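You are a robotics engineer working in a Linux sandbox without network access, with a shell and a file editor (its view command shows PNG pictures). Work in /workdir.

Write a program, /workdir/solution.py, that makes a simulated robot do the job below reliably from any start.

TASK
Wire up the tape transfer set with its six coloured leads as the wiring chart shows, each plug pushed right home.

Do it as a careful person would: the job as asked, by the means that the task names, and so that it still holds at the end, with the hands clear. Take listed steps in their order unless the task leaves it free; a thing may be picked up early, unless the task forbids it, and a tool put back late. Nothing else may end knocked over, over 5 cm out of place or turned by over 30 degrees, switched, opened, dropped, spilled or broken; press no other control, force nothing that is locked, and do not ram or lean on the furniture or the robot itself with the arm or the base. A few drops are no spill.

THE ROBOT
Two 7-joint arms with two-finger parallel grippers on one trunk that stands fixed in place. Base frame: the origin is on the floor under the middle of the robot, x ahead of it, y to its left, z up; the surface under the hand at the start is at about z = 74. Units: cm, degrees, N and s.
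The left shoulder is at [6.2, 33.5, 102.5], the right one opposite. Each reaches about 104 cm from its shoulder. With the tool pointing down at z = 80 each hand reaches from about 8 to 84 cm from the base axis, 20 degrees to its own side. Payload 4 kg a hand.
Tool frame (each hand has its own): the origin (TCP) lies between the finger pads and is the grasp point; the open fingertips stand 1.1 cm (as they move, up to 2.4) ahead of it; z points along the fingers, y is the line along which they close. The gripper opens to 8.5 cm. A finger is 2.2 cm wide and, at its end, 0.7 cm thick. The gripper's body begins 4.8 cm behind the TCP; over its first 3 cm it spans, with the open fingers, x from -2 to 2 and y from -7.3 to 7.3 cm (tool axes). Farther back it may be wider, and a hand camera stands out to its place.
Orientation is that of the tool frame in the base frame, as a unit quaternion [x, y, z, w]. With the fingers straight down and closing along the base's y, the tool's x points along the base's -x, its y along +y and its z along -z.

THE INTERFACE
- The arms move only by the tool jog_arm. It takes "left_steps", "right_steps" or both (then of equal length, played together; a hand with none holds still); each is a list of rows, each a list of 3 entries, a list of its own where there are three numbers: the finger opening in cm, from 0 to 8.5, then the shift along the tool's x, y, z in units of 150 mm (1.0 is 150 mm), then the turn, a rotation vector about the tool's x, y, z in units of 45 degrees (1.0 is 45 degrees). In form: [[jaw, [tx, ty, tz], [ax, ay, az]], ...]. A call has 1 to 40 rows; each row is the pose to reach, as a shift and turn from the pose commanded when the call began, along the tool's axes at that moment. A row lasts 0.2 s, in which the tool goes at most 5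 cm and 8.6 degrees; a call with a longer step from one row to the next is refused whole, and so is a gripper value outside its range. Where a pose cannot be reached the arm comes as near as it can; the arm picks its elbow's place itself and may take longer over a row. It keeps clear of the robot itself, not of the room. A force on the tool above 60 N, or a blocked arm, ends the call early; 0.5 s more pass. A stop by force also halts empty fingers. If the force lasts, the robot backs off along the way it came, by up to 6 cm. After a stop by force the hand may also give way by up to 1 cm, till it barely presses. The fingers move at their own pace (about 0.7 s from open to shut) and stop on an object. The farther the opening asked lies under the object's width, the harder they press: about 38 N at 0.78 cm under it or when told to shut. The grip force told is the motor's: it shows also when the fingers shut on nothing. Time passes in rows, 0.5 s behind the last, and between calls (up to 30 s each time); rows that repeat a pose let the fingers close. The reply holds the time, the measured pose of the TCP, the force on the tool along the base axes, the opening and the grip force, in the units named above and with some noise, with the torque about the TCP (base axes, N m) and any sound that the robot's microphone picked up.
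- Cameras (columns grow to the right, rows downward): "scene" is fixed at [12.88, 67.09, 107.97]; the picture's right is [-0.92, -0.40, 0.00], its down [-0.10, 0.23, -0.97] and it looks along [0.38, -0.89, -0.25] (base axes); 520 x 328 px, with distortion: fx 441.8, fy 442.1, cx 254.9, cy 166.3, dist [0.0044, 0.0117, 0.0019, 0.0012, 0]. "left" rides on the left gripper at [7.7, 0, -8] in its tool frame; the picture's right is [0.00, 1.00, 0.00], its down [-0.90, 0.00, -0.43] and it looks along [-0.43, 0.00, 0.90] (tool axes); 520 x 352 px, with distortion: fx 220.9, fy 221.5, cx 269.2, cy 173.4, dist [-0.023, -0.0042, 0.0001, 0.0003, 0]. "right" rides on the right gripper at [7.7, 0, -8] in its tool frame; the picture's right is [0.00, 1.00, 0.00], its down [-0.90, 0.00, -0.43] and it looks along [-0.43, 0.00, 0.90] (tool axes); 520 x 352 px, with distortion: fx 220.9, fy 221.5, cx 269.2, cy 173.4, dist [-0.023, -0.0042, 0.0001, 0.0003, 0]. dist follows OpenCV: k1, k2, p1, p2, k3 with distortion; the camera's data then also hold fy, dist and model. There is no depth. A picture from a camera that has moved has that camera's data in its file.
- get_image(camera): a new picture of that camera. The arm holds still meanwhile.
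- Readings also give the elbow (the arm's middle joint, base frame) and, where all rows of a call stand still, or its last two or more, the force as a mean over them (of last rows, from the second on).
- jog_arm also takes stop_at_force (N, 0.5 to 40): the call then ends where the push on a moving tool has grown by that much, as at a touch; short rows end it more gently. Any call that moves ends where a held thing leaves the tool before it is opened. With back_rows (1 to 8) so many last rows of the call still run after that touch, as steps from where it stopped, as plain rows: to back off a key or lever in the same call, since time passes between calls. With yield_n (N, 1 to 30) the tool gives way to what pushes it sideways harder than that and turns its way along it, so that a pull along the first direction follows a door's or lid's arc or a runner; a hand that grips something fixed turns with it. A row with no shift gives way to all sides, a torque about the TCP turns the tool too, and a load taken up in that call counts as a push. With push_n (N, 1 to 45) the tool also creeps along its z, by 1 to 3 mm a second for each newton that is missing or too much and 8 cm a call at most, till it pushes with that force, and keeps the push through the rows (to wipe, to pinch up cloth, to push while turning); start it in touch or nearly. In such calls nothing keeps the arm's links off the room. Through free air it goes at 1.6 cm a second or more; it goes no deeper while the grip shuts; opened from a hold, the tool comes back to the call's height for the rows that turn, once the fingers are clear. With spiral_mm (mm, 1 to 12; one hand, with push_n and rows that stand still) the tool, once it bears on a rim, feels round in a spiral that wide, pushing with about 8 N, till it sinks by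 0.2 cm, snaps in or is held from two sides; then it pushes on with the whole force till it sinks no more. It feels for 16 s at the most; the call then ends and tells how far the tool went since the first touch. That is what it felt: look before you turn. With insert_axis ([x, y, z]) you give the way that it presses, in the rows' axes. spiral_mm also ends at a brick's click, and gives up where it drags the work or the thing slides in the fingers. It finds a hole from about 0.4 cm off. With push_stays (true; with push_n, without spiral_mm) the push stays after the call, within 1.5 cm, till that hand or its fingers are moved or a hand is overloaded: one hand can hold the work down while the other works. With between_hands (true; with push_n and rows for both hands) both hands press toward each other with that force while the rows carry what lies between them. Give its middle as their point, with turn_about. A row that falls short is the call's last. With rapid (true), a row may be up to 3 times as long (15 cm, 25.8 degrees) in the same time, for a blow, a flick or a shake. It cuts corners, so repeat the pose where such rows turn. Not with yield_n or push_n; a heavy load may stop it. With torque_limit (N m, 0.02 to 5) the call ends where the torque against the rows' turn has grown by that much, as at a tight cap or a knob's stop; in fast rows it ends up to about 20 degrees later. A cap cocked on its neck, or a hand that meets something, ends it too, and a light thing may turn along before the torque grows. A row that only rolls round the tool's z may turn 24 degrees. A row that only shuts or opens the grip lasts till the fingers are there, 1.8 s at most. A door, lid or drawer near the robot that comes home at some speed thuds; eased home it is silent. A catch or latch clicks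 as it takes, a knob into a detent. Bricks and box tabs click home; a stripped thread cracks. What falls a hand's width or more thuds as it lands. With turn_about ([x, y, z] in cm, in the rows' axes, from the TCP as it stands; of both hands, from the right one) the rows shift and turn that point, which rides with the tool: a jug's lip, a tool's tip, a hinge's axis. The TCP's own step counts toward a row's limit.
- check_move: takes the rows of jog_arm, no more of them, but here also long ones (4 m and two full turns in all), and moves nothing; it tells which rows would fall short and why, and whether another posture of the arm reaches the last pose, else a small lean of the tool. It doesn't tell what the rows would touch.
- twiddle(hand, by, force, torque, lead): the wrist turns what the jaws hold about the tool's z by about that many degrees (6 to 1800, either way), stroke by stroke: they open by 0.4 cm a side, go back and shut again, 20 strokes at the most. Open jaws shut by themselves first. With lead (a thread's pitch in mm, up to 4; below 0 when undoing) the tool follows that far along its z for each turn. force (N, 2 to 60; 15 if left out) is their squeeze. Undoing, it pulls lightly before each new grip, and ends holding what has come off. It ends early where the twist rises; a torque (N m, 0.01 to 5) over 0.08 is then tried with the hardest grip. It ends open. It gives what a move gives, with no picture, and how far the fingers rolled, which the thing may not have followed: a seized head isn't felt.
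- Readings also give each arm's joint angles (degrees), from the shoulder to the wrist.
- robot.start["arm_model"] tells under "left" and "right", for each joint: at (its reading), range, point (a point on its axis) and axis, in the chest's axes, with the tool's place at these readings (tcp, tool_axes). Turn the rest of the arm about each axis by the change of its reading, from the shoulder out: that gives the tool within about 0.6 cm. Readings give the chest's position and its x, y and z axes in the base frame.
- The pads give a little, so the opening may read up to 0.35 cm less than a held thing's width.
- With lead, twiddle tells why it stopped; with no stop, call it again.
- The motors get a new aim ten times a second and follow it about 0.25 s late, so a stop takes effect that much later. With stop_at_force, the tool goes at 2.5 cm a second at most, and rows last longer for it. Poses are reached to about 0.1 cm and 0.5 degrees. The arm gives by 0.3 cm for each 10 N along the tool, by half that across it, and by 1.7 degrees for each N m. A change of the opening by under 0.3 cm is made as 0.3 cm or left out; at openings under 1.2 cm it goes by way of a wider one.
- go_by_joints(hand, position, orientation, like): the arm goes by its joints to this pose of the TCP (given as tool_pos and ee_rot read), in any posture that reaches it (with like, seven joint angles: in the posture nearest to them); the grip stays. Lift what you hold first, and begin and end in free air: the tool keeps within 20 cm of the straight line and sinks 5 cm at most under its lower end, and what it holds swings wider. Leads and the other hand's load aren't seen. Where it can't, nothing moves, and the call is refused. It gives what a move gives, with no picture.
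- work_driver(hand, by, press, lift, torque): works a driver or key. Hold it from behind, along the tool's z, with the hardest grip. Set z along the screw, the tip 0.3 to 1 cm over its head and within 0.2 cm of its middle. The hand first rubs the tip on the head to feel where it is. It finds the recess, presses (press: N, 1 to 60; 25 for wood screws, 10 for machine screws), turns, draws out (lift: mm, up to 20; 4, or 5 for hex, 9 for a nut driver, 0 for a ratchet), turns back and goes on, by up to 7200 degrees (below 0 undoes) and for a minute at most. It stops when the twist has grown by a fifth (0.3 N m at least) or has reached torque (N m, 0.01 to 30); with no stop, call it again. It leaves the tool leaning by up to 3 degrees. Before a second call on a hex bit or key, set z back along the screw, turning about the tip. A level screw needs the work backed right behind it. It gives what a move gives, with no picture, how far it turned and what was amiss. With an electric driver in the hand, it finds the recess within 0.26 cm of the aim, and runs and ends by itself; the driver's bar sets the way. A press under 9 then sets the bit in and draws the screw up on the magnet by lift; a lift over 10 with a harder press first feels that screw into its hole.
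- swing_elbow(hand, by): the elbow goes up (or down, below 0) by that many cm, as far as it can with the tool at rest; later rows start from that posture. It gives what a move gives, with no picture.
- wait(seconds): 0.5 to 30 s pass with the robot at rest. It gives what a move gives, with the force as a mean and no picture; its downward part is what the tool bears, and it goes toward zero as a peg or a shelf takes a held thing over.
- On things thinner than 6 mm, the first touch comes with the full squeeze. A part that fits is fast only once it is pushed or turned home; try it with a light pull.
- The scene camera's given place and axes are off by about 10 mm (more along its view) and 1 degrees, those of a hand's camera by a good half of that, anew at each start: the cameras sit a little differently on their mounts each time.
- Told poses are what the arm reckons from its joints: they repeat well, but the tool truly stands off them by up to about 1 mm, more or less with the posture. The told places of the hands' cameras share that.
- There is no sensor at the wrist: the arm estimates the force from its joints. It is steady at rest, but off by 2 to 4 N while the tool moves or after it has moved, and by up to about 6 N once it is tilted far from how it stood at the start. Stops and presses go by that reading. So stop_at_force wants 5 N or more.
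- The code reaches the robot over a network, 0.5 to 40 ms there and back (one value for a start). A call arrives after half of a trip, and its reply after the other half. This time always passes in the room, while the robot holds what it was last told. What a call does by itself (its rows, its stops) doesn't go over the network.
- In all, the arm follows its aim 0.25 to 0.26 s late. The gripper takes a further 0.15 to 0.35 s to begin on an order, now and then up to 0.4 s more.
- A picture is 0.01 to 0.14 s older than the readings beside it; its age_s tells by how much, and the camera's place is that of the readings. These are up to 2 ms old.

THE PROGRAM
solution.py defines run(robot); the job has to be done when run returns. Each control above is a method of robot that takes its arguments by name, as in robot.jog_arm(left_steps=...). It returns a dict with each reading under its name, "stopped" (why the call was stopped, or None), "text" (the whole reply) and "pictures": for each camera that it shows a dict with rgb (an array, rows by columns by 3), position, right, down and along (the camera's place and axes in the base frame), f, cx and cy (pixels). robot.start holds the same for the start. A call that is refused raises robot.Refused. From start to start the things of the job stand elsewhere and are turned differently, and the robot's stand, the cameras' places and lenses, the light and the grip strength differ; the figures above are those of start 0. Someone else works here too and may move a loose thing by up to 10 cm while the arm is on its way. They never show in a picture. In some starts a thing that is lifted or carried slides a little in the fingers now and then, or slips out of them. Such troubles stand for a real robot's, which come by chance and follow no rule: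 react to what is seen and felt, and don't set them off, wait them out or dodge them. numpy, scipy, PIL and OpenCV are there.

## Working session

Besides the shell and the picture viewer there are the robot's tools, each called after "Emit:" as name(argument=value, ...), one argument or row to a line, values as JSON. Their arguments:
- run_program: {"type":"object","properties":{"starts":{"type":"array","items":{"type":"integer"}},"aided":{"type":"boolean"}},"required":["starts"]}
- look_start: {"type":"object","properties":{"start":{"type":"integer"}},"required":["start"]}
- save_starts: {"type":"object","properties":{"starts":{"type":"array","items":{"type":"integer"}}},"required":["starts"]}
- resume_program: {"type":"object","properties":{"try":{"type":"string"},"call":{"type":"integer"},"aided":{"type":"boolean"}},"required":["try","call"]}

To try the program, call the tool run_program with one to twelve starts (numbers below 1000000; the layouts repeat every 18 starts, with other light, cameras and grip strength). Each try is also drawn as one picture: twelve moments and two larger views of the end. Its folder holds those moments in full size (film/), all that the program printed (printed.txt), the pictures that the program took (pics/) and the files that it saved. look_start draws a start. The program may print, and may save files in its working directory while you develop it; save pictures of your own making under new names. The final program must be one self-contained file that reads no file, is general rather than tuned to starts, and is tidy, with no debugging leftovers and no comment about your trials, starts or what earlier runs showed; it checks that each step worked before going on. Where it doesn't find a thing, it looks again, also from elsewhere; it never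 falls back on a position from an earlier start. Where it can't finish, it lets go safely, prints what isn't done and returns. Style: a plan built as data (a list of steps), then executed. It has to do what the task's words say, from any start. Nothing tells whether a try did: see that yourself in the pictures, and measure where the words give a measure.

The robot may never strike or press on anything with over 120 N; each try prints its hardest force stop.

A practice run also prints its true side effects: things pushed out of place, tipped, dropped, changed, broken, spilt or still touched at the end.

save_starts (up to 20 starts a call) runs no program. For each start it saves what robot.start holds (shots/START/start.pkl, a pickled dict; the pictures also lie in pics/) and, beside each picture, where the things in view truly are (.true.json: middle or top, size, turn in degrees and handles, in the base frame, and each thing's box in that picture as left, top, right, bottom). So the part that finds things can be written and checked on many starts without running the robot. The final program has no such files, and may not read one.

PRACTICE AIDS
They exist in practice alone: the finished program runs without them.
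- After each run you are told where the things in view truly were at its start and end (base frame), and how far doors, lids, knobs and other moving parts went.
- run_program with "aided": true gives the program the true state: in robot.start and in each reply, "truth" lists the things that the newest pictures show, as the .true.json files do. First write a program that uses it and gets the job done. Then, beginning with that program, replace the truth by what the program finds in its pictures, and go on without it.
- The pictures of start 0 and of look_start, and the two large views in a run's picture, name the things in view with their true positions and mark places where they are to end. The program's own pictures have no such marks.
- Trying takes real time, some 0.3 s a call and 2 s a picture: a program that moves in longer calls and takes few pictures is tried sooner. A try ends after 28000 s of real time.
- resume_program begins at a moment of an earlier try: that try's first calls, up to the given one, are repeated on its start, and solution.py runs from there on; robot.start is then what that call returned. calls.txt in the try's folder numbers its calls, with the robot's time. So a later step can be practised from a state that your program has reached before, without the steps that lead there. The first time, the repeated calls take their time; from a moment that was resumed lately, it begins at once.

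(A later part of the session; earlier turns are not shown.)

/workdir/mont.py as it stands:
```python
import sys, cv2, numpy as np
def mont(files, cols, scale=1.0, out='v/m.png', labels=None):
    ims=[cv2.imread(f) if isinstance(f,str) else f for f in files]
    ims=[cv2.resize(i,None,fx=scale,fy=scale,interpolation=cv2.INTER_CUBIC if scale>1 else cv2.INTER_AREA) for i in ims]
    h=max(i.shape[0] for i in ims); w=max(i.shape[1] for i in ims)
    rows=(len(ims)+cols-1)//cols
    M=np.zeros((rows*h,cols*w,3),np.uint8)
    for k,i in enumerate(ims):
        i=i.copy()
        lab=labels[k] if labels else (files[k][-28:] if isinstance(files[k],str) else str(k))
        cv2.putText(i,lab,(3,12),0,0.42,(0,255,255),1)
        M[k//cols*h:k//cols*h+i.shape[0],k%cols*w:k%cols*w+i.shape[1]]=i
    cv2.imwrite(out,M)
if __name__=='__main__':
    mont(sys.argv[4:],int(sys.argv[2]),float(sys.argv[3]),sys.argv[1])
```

View /workdir/v/blue031.png

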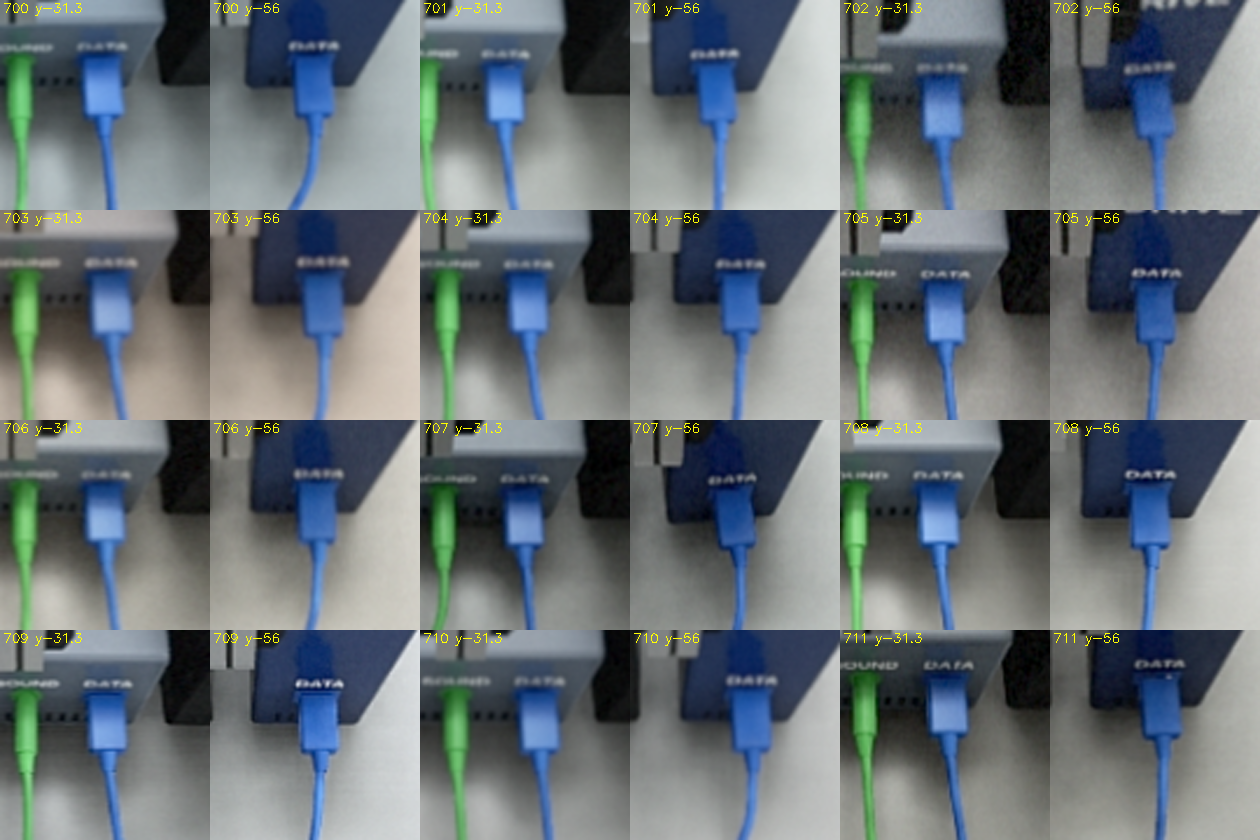

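View /workdir/v/m.png

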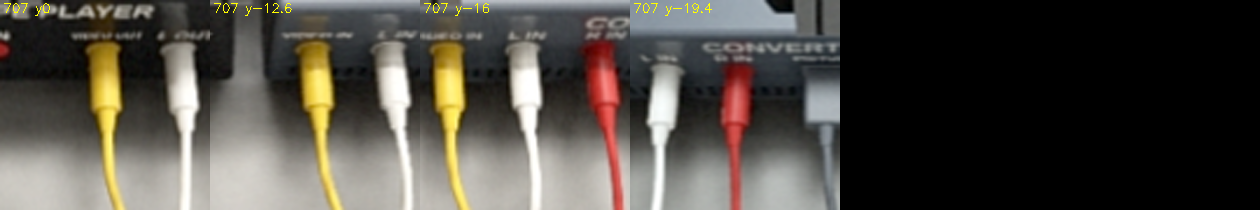

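Emit:
run_program(
  starts=[712,713,714,715,716,717,730,731,732,733,734,735],
)

```text
start 712: the program ran to its end; ended at 1106 s after 708 calls; force stops 0; side effects: none; picture: runs/032_start712/film.png
truly, at the start (base frame, cm): yellow lead middle [57.9, 2.1, 74.3]; yellow plug middle [52.4, 25.6, 74.6], turned 13.0 degrees; yellow plug middle [63.3, -21.5, 74.6], turned -167.0 degrees; white lead middle [37.4, 0.7, 74.3]; white plug middle [35.9, 24.8, 74.6], turned 3.0 degrees; white plug middle [38.7, -23.4, 74.6], turned -177.0 degrees; red lead middle [42.9, 2.7, 74.3]; red plug middle [41.9, 26.8, 74.6], turned 2.0 degrees; red plug middle [43.8, -21.4, 74.6], turned -178.0 degrees; grey lead middle [63.4, -8.4, 74.3]; grey plug middle [64.7, 15.7, 74.5], turned -3.0 degrees; grey plug middle [62.0, -32.4, 74.5], turned 177.0 degrees; green lead middle [53.9, -18.3, 74.3]; green plug middle [48.6, 4.9, 74.5], turned 1.0 degrees; green plug middle [57.3, -41.9, 74.5], turned 173.0 degrees; blue lead middle [51.4, -14.1, 74.2]
truly, at the end (base frame, cm): yellow lead middle [53.1, 9.2, 76.1]; yellow plug middle [65.1, 18.1, 78.0], turned -90.0 degrees; yellow plug middle [65.1, 5.5, 78.1], turned -90.0 degrees; white lead middle [52.7, 9.4, 75.9]; white plug middle [65.1, 14.7, 78.0], turned -91.0 degrees; white plug middle [65.1, 2.1, 78.0], turned -90.0 degrees; red lead middle [52.8, 5.1, 75.9]; red plug middle [65.1, 11.3, 78.0], turned -90.0 degrees; red plug middle [65.1, -1.3, 78.0], turned -90.0 degrees; grey lead middle [53.7, -15.7, 75.7]; grey plug middle [65.1, -5.5, 78.0], turned -90.0 degrees; grey plug middle [65.1, -22.5, 78.0], turned -90.0 degrees; green lead middle [53.1, -18.3, 75.9]; green plug middle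 [65.2, -9.5, 78.0], turned -90.0 degrees; green plug middle [65.4, -27.5, 78.0], turned -90.0 degrees; blue lead middle [53.9, -25.7, 75.8]

start 713: the program ran to its end; ended at 1401 s after 862 calls; force stops 0; side effects: none; picture: runs/032_start713/film.png
truly, at the start (base frame, cm): yellow lead middle [47.7, -15.9, 74.3]; yellow plug middle [46.3, 8.2, 74.6], turned 3.0 degrees; yellow plug middle [48.9, -40.0, 74.6], turned -177.0 degrees; white lead middle [33.2, -7.5, 74.3]; white plug middle [35.2, 16.6, 74.6], turned -5.0 degrees; white plug middle [31.1, -31.5, 74.6], turned 175.0 degrees; red lead middle [42.7, -19.9, 74.3]; red plug middle [41.9, 4.2, 74.6], turned 2.0 degrees; red plug middle [43.5, -44.1, 74.6], turned -178.0 degrees; grey lead middle [56.5, -18.1, 74.3]; grey plug middle [57.8, 5.9, 74.5], turned -1.0 degrees; grey plug middle [54.8, -42.1, 74.5], turned 175.0 degrees; green lead middle [35.0, -28.9, 74.2]; green plug middle [36.9, -4.6, 74.5], turned -4.0 degrees; green plug middle [33.1, -53.1, 74.5], turned 175.0 degrees; blue lead middle [58.9, -28.5, 74.2]
truly, at the end (base frame, cm): yellow lead middle [48.5, -1.2, 76.1]; yellow plug middle [60.1, 8.1, 78.0], turned -90.0 degrees; yellow plug middle [60.1, -4.5, 78.0], turned -90.0 degrees; white lead middle [47.7, -0.8, 75.9]; white plug middle [60.1, 4.7, 78.0], turned -90.0 degrees; white plug middle [60.1, -7.9, 78.0], turned -89.0 degrees; red lead middle [47.8, -5.1, 75.7]; red plug middle [60.1, 1.3, 78.0], turned -90.0 degrees; red plug middle [60.1, -11.3, 78.0], turned -91.0 degrees; grey lead middle [48.9, -26.4, 75.9]; grey plug middle [60.1, -15.5, 78.0], turned -90.0 degrees; grey plug middle [60.1, -32.5, 78.0], turned -90.0 degrees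; green lead middle [48.4, -28.8, 75.7]; green plug middle [60.4, -19.5, 78.0], turned -90.0 degrees; green plug middle [60.4, -37.5, 78.0], turned -90.0 degrees; blue lead middle [48.9, -35.3, 75.8]

start 714: the program ran to its end; ended at 972 s after 627 calls; force stops 0; side effects: none; picture: runs/032_start714/film.png
truly, at the start (base frame, cm): yellow lead middle [47.8, 11.4, 74.3]; yellow plug middle [46.7, 35.5, 74.6], turned 2.0 degrees; yellow plug middle [48.6, -12.7, 74.6], turned -178.0 degrees; white lead middle [31.8, 7.0, 74.5]; white plug middle [35.9, 30.3, 74.6], turned -6.0 degrees; white plug middle [19.3, -11.9, 74.7], turned 119.0 degrees; red lead middle [28.3, 13.6, 74.3]; red plug middle [31.6, 37.6, 74.6], turned -8.0 degrees; red plug middle [24.8, -10.3, 74.6], turned 172.0 degrees; grey lead middle [44.0, 3.8, 74.4]; grey plug middle [49.0, 27.4, 74.6], turned -15.0 degrees; grey plug middle [39.1, -19.7, 74.6], turned 167.0 degrees; green lead middle [29.5, -8.9, 74.2]; green plug middle [29.4, 15.3, 74.5], turned -3.0 degrees; green plug middle [32.2, -33.1, 74.5], turned -175.0 degrees; blue lead middle [39.6, -9.6, 74.2]
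truly, at the end (base frame, cm): yellow lead middle [38.1, 19.3, 76.0]; yellow plug middle [50.1, 28.1, 78.0], turned -90.0 degrees; yellow plug middle [50.1, 15.5, 78.0], turned -90.0 degrees; white lead middle [37.7, 18.8, 76.1]; white plug middle [50.1, 24.7, 78.0], turned -91.0 degrees; white plug middle [50.1, 12.1, 78.0], turned -89.0 degrees; red lead middle [37.9, 16.2, 76.1]; red plug middle [50.1, 21.3, 78.0], turned -91.0 degrees; red plug middle [50.1, 8.7, 78.0], turned -90.0 degrees; grey lead middle [38.7, -5.7, 75.7]; grey plug middle [50.1, 4.5, 78.0], turned -90.0 degrees; grey plug middle [50.1, -12.5, 78.0], turned -90.0 degrees; green lead middle [38.2, -7.7, 75.9]; green plug middle [50.3, 0.5, 78.0], turned -90.0 degrees; green plug middle [50.3, -17.5, 78.0], turned -90.0 degrees; blue lead middle [38.9, -15.3, 75.8]

start 715: the program ran to its end; ended at 1112 s after 743 calls; force stops 0; side effects: none; picture: runs/032_start715/film.png
truly, at the start (base frame, cm): yellow lead middle [47.4, -0.7, 74.3]; yellow plug middle [47.2, 23.4, 74.6], turned 1.0 degrees; yellow plug middle [50.8, -24.3, 74.6], turned -158.0 degrees; white lead middle [33.1, -3.7, 74.3]; white plug middle [30.8, 20.3, 74.6], turned 5.0 degrees; white plug middle [35.2, -27.8, 74.6], turned -175.0 degrees; red lead middle [38.4, -3.1, 74.3]; red plug middle [38.3, 21.0, 74.6], turned 0.0 degrees; red plug middle [38.4, -27.3, 74.6], turned -180.0 degrees; grey lead middle [48.6, -9.2, 74.3]; grey plug middle [49.8, 14.5, 74.5], turned -7.0 degrees; grey plug middle [46.7, -32.9, 74.5], turned 170.0 degrees; green lead middle [32.9, -18.0, 74.2]; green plug middle [31.5, 6.3, 74.5], turned 3.0 degrees; green plug middle [34.3, -42.3, 74.5], turned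 -177.0 degrees; blue lead middle [50.7, -19.0, 74.4]
truly, at the end (base frame, cm): yellow lead middle [43.3, 8.8, 75.8]; yellow plug middle [55.1, 18.1, 78.0], turned -90.0 degrees; yellow plug middle [55.1, 5.5, 78.0], turned -89.0 degrees; white lead middle [42.6, 8.7, 75.9]; white plug middle [55.1, 14.7, 78.0], turned -90.0 degrees; white plug middle [55.0, 2.1, 78.0], turned -90.0 degrees; red lead middle [42.9, 6.0, 76.0]; red plug middle [55.1, 11.3, 78.0], turned -91.0 degrees; red plug middle [55.1, -1.3, 78.0], turned -90.0 degrees; grey lead middle [43.9, -16.7, 76.0]; grey plug middle [55.1, -5.5, 78.0], turned -90.0 degrees; grey plug middle [55.0, -22.5, 78.0], turned -89.0 degrees; green lead middle [43.4, -19.0, 75.6]; green plug middle [55.4, -9.5, 78.0], turned -90.0 degrees; green plug middle [55.4, -27.5, 78.0], turned -90.0 degrees; blue lead middle [44.2, -23.9, 75.9]

start 716: the program ran to its end; ended at 1123 s after 731 calls; force stops 0; side effects: none; picture: runs/032_start716/film.png
truly, at the start (base frame, cm): yellow lead middle [57.1, 10.4, 74.3]; yellow plug middle [58.2, 34.5, 74.6], turned -3.0 degrees; yellow plug middle [55.9, -13.7, 74.6], turned 177.0 degrees; white lead middle [41.9, 10.5, 74.3]; white plug middle [43.5, 34.6, 74.6], turned -4.0 degrees; white plug middle [40.0, -13.6, 74.6], turned 176.0 degrees; red lead middle [49.0, 13.1, 74.3]; red plug middle [50.4, 37.1, 74.6], turned 1.0 degrees; red plug middle [47.7, -10.9, 74.6], turned 177.0 degrees; grey lead middle [61.7, 2.0, 74.3]; grey plug middle [60.1, 26.1, 74.5], turned 4.0 degrees; grey plug middle [63.3, -22.0, 74.5], turned -176.0 degrees; green lead middle [53.0, 2.9, 74.3]; green plug middle [48.9, 26.6, 74.5], turned 4.0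 degrees; green plug middle [53.9, -21.0, 74.5], turned 172.0 degrees; blue lead middle [52.9, -4.0, 74.3]
truly, at the end (base frame, cm): yellow lead middle [53.2, 19.6, 76.0]; yellow plug middle [65.1, 28.1, 78.0], turned -90.0 degrees; yellow plug middle [65.1, 15.5, 78.0], turned -90.0 degrees; white lead middle [52.7, 19.3, 76.0]; white plug middle [65.1, 24.7, 78.0], turned -91.0 degrees; white plug middle [65.1, 12.1, 78.0], turned -90.0 degrees; red lead middle [52.6, 14.5, 75.9]; red plug middle [65.1, 21.3, 78.0], turned -90.0 degrees; red plug middle [65.1, 8.7, 78.0], turned -90.0 degrees; grey lead middle [54.0, -6.7, 76.1]; grey plug middle [65.1, 4.5, 78.0], turned -90.0 degrees; grey plug middle [65.1, -12.5, 78.0], turned -90.0 degrees; green lead middle [54.4, -11.8, 75.7]; green plug middle [65.3, 0.5, 78.0], turned -90.0 degrees; green plug middle [65.3, -17.5, 78.0], turned -90.0 degrees; blue lead middle [54.3, -13.8, 75.8]

start 717: the program ran to its end; ended at 990 s after 651 calls; force stops 0; side effects: none; picture: runs/032_start717/film.png
truly, at the start (base frame, cm): yellow lead middle [43.1, 11.0, 74.3]; yellow plug middle [42.3, 34.8, 74.6], turned -11.0 degrees; yellow plug middle [45.3, -12.6, 74.6], turned 173.0 degrees; white lead middle [34.2, -6.9, 74.3]; white plug middle [28.1, 16.5, 74.6], turned 14.0 degrees; white plug middle [40.1, -30.3, 74.6], turned -166.0 degrees; red lead middle [43.9, 11.2, 74.4]; red plug middle [49.6, 34.6, 74.6], turned -13.0 degrees; red plug middle [38.6, -12.3, 74.6], turned 169.0 degrees; grey lead middle [52.0, -12.1, 74.3]; grey plug middle [52.9, 11.9, 74.8], turned -6.0 degrees; grey plug middle [52.7, -36.2, 74.5], turned -180.0 degrees; green lead middle [28.8,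 3.7, 74.2]; green plug middle [25.7, 27.8, 74.5], turned 7.0 degrees; green plug middle [32.0, -20.4, 74.5], turned -173.0 degrees; blue lead middle [53.2, 2.9, 74.2]
truly, at the end (base frame, cm): yellow lead middle [42.7, 16.3, 76.1]; yellow plug middle [55.1, 23.1, 78.0], turned -91.0 degrees; yellow plug middle [55.0, 10.5, 78.0], turned -90.0 degrees; white lead middle [42.6, 13.7, 75.9]; white plug middle [55.1, 19.7, 78.0], turned -91.0 degrees; white plug middle [55.1, 7.1, 78.0], turned -89.0 degrees; red lead middle [42.7, 10.0, 75.8]; red plug middle [55.1, 16.3, 78.0], turned -90.0 degrees; red plug middle [55.1, 3.7, 78.0], turned -90.0 degrees; grey lead middle [43.6, -10.6, 75.7]; grey plug middle [55.1, -0.5, 78.0], turned -90.0 degrees; grey plug middle [55.1, -17.5, 78.0], turned -90.0 degrees; green lead middle [43.2, -12.6, 75.9]; green plug middle [55.3, -4.5, 78.0], turned -90.0 degrees; green plug middle [55.3, -22.5, 78.0], turned -90.0 degrees; blue lead middle [43.9, -20.5, 75.8]

start 730: the program ran to its end; ended at 1112 s after 727 calls; force stops 0; side effects: none; picture: runs/032_start730/film.png
truly, at the start (base frame, cm): yellow lead middle [57.9, 2.1, 74.3]; yellow plug middle [52.4, 25.6, 74.6], turned 13.0 degrees; yellow plug middle [63.3, -21.5, 74.6], turned -167.0 degrees; white lead middle [37.4, 0.7, 74.3]; white plug middle [35.9, 24.8, 74.6], turned 3.0 degrees; white plug middle [38.7, -23.4, 74.6], turned -177.0 degrees; red lead middle [42.9, 2.7, 74.3]; red plug middle [41.9, 26.8, 74.6], turned 2.0 degrees; red plug middle [43.8, -21.4, 74.6], turned -178.0 degrees; grey lead middle [63.4, -8.4, 74.3]; grey plug middle [64.7, 15.7, 74.5], turned -3.0 degrees; grey plug middle [62.0, -32.4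, 74.5], turned 177.0 degrees; green lead middle [53.9, -18.3, 74.3]; green plug middle [48.6, 4.9, 74.5], turned 1.0 degrees; green plug middle [57.3, -41.9, 74.5], turned 173.0 degrees; blue lead middle [51.4, -14.1, 74.2]
truly, at the end (base frame, cm): yellow lead middle [52.6, 11.6, 75.9]; yellow plug middle [65.1, 18.1, 78.0], turned -90.0 degrees; yellow plug middle [65.0, 5.5, 78.0], turned -90.0 degrees; white lead middle [52.7, 9.2, 75.9]; white plug middle [65.0, 14.7, 78.0], turned -91.0 degrees; white plug middle [65.1, 2.1, 78.0], turned -90.0 degrees; red lead middle [52.7, 5.0, 75.8]; red plug middle [65.1, 11.3, 78.0], turned -90.0 degrees; red plug middle [65.1, -1.3, 78.0], turned -90.0 degrees; grey lead middle [53.8, -15.8, 75.7]; grey plug middle [65.1, -5.5, 78.0], turned -90.0 degrees; grey plug middle [65.1, -22.5, 77.9], turned -89.0 degrees; green lead middle [53.1, -18.2, 75.9]; green plug middle [65.4, -9.5, 78.0], turned -90.0 degrees; green plug middle [65.2, -27.5, 78.0], turned -90.0 degrees; blue lead middle [53.8, -25.6, 75.8]

start 731: the program ran to its end; ended at 1420 s after 872 calls; force stops 0; side effects: none; picture: runs/032_start731/film.png
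truly, at the start (base frame, cm): yellow lead middle [47.7, -15.9, 74.3]; yellow plug middle [46.3, 8.2, 74.6], turned 3.0 degrees; yellow plug middle [48.9, -40.0, 74.6], turned -177.0 degrees; white lead middle [33.2, -7.5, 74.3]; white plug middle [35.2, 16.6, 74.6], turned -5.0 degrees; white plug middle [31.1, -31.5, 74.6], turned 175.0 degrees; red lead middle [42.7, -19.9, 74.3]; red plug middle [41.9, 4.2, 74.6], turned 2.0 degrees; red plug middle [43.5, -44.1, 74.6], turned -178.0 degrees; grey lead middle [56.5, -18.1, 74.3]; grey plug middle [57.8, 5.9, 74.5], turned -1.0 degrees; grey plug middle [54.8, -42.1, 74.5], turned 175.0 degrees; green lead middle [35.0, -28.9, 74.2]; green plug middle [36.9, -4.6, 74.5], turned -4.0 degrees; green plug middle [33.1, -53.1, 74.5], turned 175.0 degrees; blue lead middle [58.9, -28.5, 74.2]
truly, at the end (base frame, cm): yellow lead middle [48.1, -0.8, 76.1]; yellow plug middle [60.1, 8.1, 78.0], turned -90.0 degrees; yellow plug middle [60.1, -4.5, 78.0], turned -90.0 degrees; white lead middle [47.7, -0.8, 76.1]; white plug middle [60.1, 4.7, 78.0], turned -90.0 degrees; white plug middle [60.2, -7.9, 78.0], turned -90.0 degrees; red lead middle [47.7, -4.2, 75.9]; red plug middle [60.0, 1.3, 78.0], turned -90.0 degrees; red plug middle [60.1, -11.3, 77.9], turned -89.0 degrees; grey lead middle [48.5, -26.1, 75.7]; grey plug middle [60.0, -15.5, 78.0], turned -89.0 degrees; grey plug middle [60.1, -32.5, 78.0], turned -90.0 degrees; green lead middle [48.7, -26.5, 75.7]; green plug middle [60.4, -19.5, 78.0], turned -90.0 degrees; green plug middle [60.4, -37.5, 78.0], turned -89.0 degrees; blue lead middle [48.9, -34.9, 75.8]

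start 732: the program ran to its end; ended at 978 s after 652 calls; force stops 0; side effects: none; picture: runs/032_start732/film.png
truly, at the start (base frame, cm): yellow lead middle [47.8, 11.4, 74.3]; yellow plug middle [46.7, 35.5, 74.6], turned 2.0 degrees; yellow plug middle [48.6, -12.7, 74.6], turned -178.0 degrees; white lead middle [31.8, 7.0, 74.5]; white plug middle [35.9, 30.3, 74.6], turned -6.0 degrees; white plug middle [19.3, -11.9, 74.7], turned 119.0 degrees; red lead middle [28.3, 13.6, 74.3]; red plug middle [31.6, 37.6, 74.6], turned -8.0 degrees; red plug middle [24.8, -10.3, 74.6], turned 172.0 degrees; grey lead middle [44.0, 3.8, 74.4]; grey plug middle [49.0, 27.4, 74.6], turned -15.0 degrees; grey plug middle [39.1, -19.7, 74.6], turned 167.0 degrees; green lead middle [29.5, -8.9, 74.2]; green plug middle [29.4, 15.3, 74.5], turned -3.0 degrees; green plug middle [32.2, -33.1, 74.5], turned -175.0 degrees; blue lead middle [39.6, -9.6, 74.2]
truly, at the end (base frame, cm): yellow lead middle [38.1, 19.1, 76.0]; yellow plug middle [50.1, 28.1, 78.0], turned -90.0 degrees; yellow plug middle [50.1, 15.5, 78.0], turned -90.0 degrees; white lead middle [37.7, 18.8, 76.1]; white plug middle [50.1, 24.7, 78.0], turned -91.0 degrees; white plug middle [50.1, 12.1, 78.0], turned -89.0 degrees; red lead middle [37.7, 15.8, 76.1]; red plug middle [50.0, 21.3, 78.0], turned -91.0 degrees; red plug middle [50.1, 8.7, 78.0], turned -90.0 degrees; grey lead middle [38.7, -4.0, 75.5]; grey plug middle [50.1, 4.5, 78.0], turned -90.0 degrees; grey plug middle [50.1, -12.5, 78.0], turned -90.0 degrees; green lead middle [38.5, -10.6, 75.9]; green plug middle [50.2, 0.5, 78.0], turned -90.0 degrees; green plug middle [50.3, -17.5, 78.0], turned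 -90.0 degrees; blue lead middle [40.0, -13.3, 76.0]

start 733: the program ran to its end; ended at 1167 s after 776 calls; force stops 0; side effects: none; picture: runs/032_start733/film.png
truly, at the start (base frame, cm): yellow lead middle [47.4, -0.7, 74.3]; yellow plug middle [47.2, 23.4, 74.6], turned 1.0 degrees; yellow plug middle [50.8, -24.3, 74.6], turned -158.0 degrees; white lead middle [33.1, -3.7, 74.3]; white plug middle [30.8, 20.3, 74.6], turned 5.0 degrees; white plug middle [35.2, -27.8, 74.6], turned -175.0 degrees; red lead middle [38.4, -3.1, 74.3]; red plug middle [38.3, 21.0, 74.6], turned 0.0 degrees; red plug middle [38.4, -27.3, 74.6], turned -180.0 degrees; grey lead middle [48.6, -9.2, 74.3]; grey plug middle [49.8, 14.5, 74.5], turned -7.0 degrees; grey plug middle [46.7, -32.9, 74.5], turned 170.0 degrees; green lead middle [32.9, -18.0, 74.2]; green plug middle [31.5, 6.3, 74.5], turned 3.0 degrees; green plug middle [34.3, -42.3, 74.5], turned -177.0 degrees; blue lead middle [50.7, -19.0, 74.4]
truly, at the end (base frame, cm): yellow lead middle [43.1, 9.4, 75.9]; yellow plug middle [55.1, 18.1, 78.0], turned -90.0 degrees; yellow plug middle [55.1, 5.5, 78.0], turned -90.0 degrees; white lead middle [42.7, 8.9, 75.9]; white plug middle [55.1, 14.7, 78.0], turned -90.0 degrees; white plug middle [55.1, 2.1, 78.0], turned -90.0 degrees; red lead middle [42.8, 6.6, 76.0]; red plug middle [55.0, 11.4, 78.0], turned -91.0 degrees; red plug middle [55.1, -1.3, 78.0], turned -90.0 degrees; grey lead middle [45.6, -19.1, 75.8]; grey plug middle [55.1, -5.5, 78.0], turned -90.0 degrees; grey plug middle [55.1, -22.5, 78.0], turned -89.0 degrees; green lead middle [45.2, -21.9, 75.6]; green plug middle [55.3, -9.5, 78.0], turned -90.0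 degrees; green plug middle [55.3, -27.5, 78.0], turned -90.0 degrees; blue lead middle [45.7, -23.5, 75.9]

start 734: the program ran to its end; ended at 1035 s after 695 calls; force stops 0; side effects: none; picture: runs/032_start734/film.png
truly, at the start (base frame, cm): yellow lead middle [57.1, 10.4, 74.3]; yellow plug middle [58.2, 34.5, 74.6], turned -3.0 degrees; yellow plug middle [55.9, -13.7, 74.6], turned 177.0 degrees; white lead middle [41.9, 10.5, 74.3]; white plug middle [43.5, 34.6, 74.6], turned -4.0 degrees; white plug middle [40.0, -13.6, 74.6], turned 176.0 degrees; red lead middle [49.0, 13.1, 74.3]; red plug middle [50.4, 37.1, 74.6], turned 1.0 degrees; red plug middle [47.7, -10.9, 74.6], turned 177.0 degrees; grey lead middle [61.7, 2.0, 74.3]; grey plug middle [60.1, 26.1, 74.5], turned 4.0 degrees; grey plug middle [63.3, -22.0, 74.5], turned -176.0 degrees; green lead middle [53.0, 2.9, 74.3]; green plug middle [48.9, 26.6, 74.5], turned 4.0 degrees; green plug middle [53.9, -21.0, 74.5], turned 172.0 degrees; blue lead middle [52.9, -4.0, 74.3]
truly, at the end (base frame, cm): yellow lead middle [53.1, 19.2, 76.1]; yellow plug middle [65.1, 28.1, 78.0], turned -90.0 degrees; yellow plug middle [65.0, 15.5, 78.0], turned -90.0 degrees; white lead middle [52.6, 19.0, 76.0]; white plug middle [65.1, 24.7, 78.0], turned -90.0 degrees; white plug middle [65.0, 12.1, 78.0], turned -90.0 degrees; red lead middle [52.8, 15.4, 75.9]; red plug middle [65.1, 21.3, 78.0], turned -91.0 degrees; red plug middle [65.1, 8.7, 78.0], turned -89.0 degrees; grey lead middle [54.1, -7.1, 76.1]; grey plug middle [65.1, 4.5, 78.0], turned -90.0 degrees; grey plug middle [65.1, -12.5, 78.0], turned -90.0 degrees; green lead middle [53.3, -8.1, 75.7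]; green plug middle [65.3, 0.5, 78.0], turned -90.0 degrees; green plug middle [65.3, -17.5, 78.0], turned -90.0 degrees; blue lead middle [54.3, -13.9, 75.9]

start 735: the program ran to its end; ended at 1097 s after 745 calls; force stops 0; side effects: none; picture: runs/032_start735/film.png
truly, at the start (base frame, cm): yellow lead middle [43.1, 11.0, 74.3]; yellow plug middle [42.3, 34.8, 74.6], turned -11.0 degrees; yellow plug middle [45.3, -12.6, 74.6], turned 173.0 degrees; white lead middle [34.2, -6.9, 74.3]; white plug middle [28.1, 16.5, 74.6], turned 14.0 degrees; white plug middle [40.1, -30.3, 74.6], turned -166.0 degrees; red lead middle [43.9, 11.2, 74.4]; red plug middle [49.6, 34.6, 74.6], turned -13.0 degrees; red plug middle [38.6, -12.3, 74.6], turned 169.0 degrees; grey lead middle [52.0, -12.1, 74.3]; grey plug middle [52.9, 11.9, 74.8], turned -6.0 degrees; grey plug middle [52.7, -36.2, 74.5], turned -180.0 degrees; green lead middle [28.8, 3.7, 74.2]; green plug middle [25.7, 27.8, 74.5], turned 7.0 degrees; green plug middle [32.0, -20.4, 74.5], turned -173.0 degrees; blue lead middle [53.2, 2.9, 74.2]
truly, at the end (base frame, cm): yellow lead middle [42.8, 16.2, 76.1]; yellow plug middle [55.1, 23.1, 78.0], turned -90.0 degrees; yellow plug middle [55.1, 10.5, 78.0], turned -90.0 degrees; white lead middle [42.6, 13.8, 75.9]; white plug middle [55.0, 19.7, 78.0], turned -91.0 degrees; white plug middle [55.1, 7.1, 78.0], turned -90.0 degrees; red lead middle [42.6, 10.1, 75.9]; red plug middle [55.1, 16.3, 78.0], turned -90.0 degrees; red plug middle [55.0, 3.7, 78.0], turned -90.0 degrees; grey lead middle [43.2, -9.2, 75.8]; grey plug middle [55.1, -0.5, 78.0], turned -90.0 degrees; grey plug middle [55.1, -17.5, 78.0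], turned -90.0 degrees; green lead middle [43.1, -12.7, 76.2]; green plug middle [55.3, -4.5, 78.0], turned -90.0 degrees; green plug middle [55.3, -22.5, 78.0], turned -90.0 degrees; blue lead middle [43.9, -20.4, 75.8]
```

```bash
cd /workdir && md5sum solution.py && for d in runs/032_start*; do echo -n "$(wc -c < $d/printed.txt) "; done; echo; python fin.py 032 '(-31.3,-56)' '{10:(66.45,18.1),11:(61.45,8.1)}'; grep -il "slip\|left the tool\|thud\|pop" runs/03[12]_start*/calls.txt | head; awk '{print $4}' runs/03[12]_start*/calls.txt | sort | uniq -c | head
```

```text
b86249dc279e0cb414050cd52d35627f  solution.py
0 0 0 0 0 0 0 0 0 0 0 0 
   3274 get_image
    504 go_by_joints
  13797 jog_arm
```

View /workdir/v/m.png

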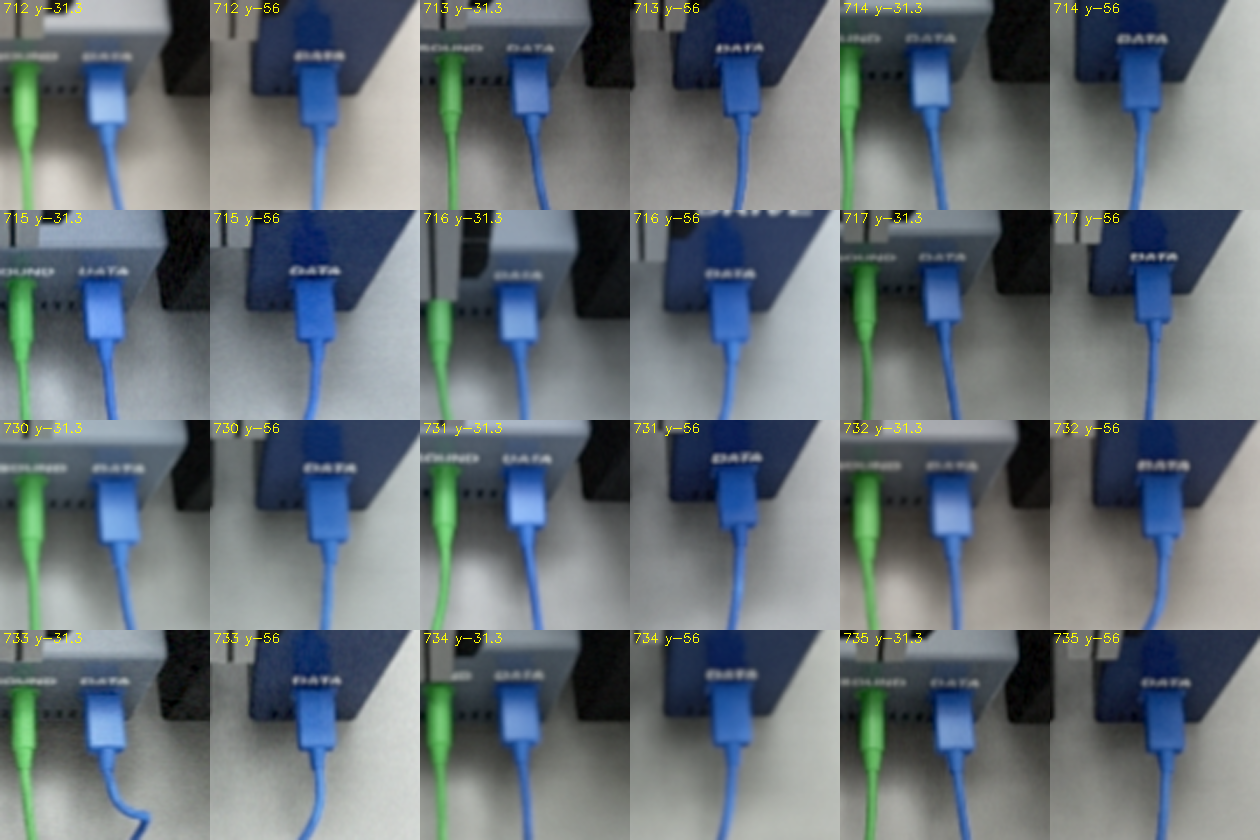

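View /workdir/runs/032_start733/film.png

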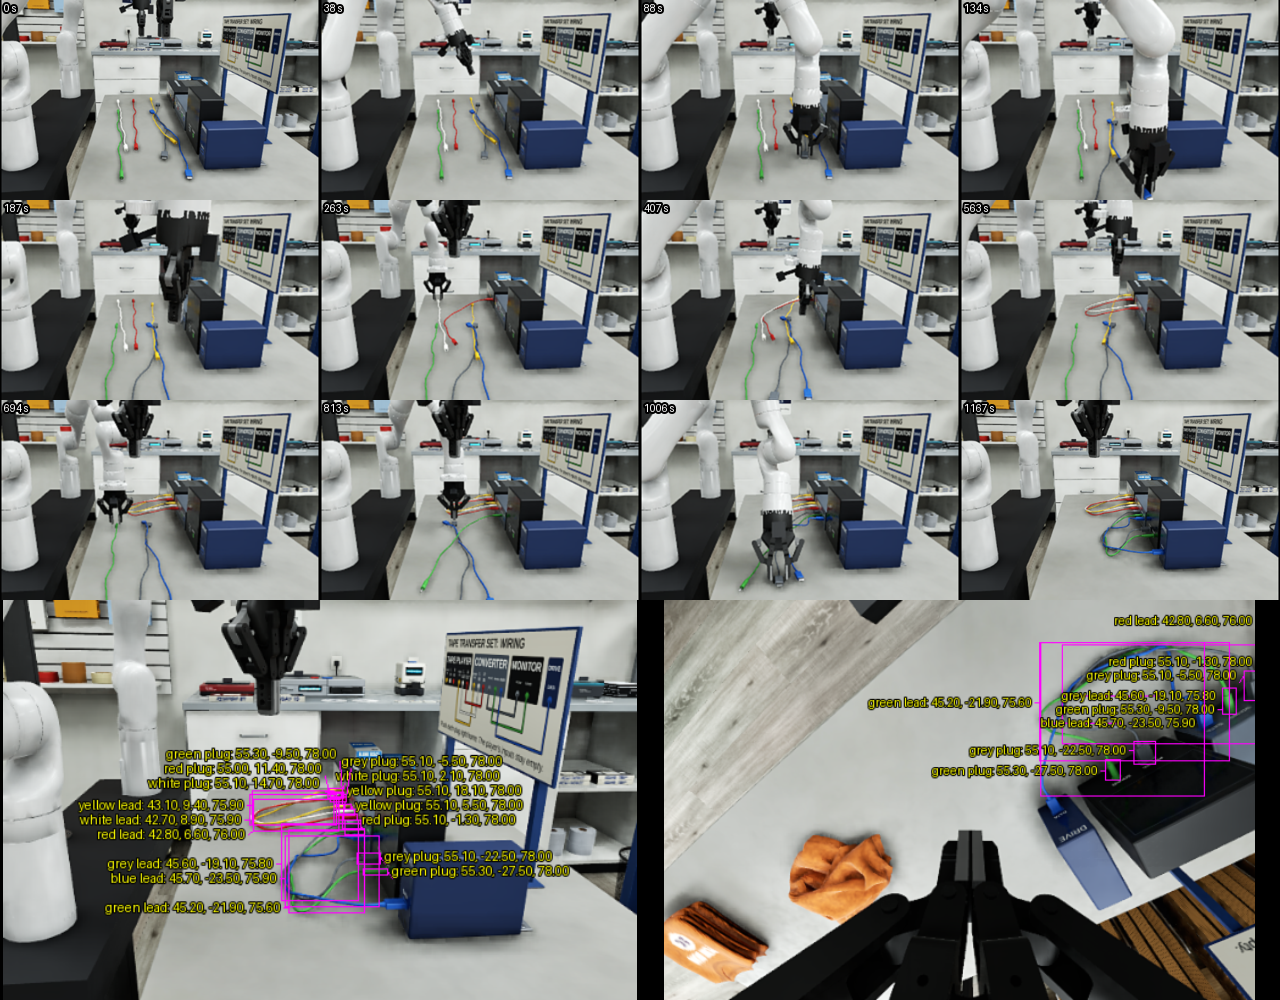

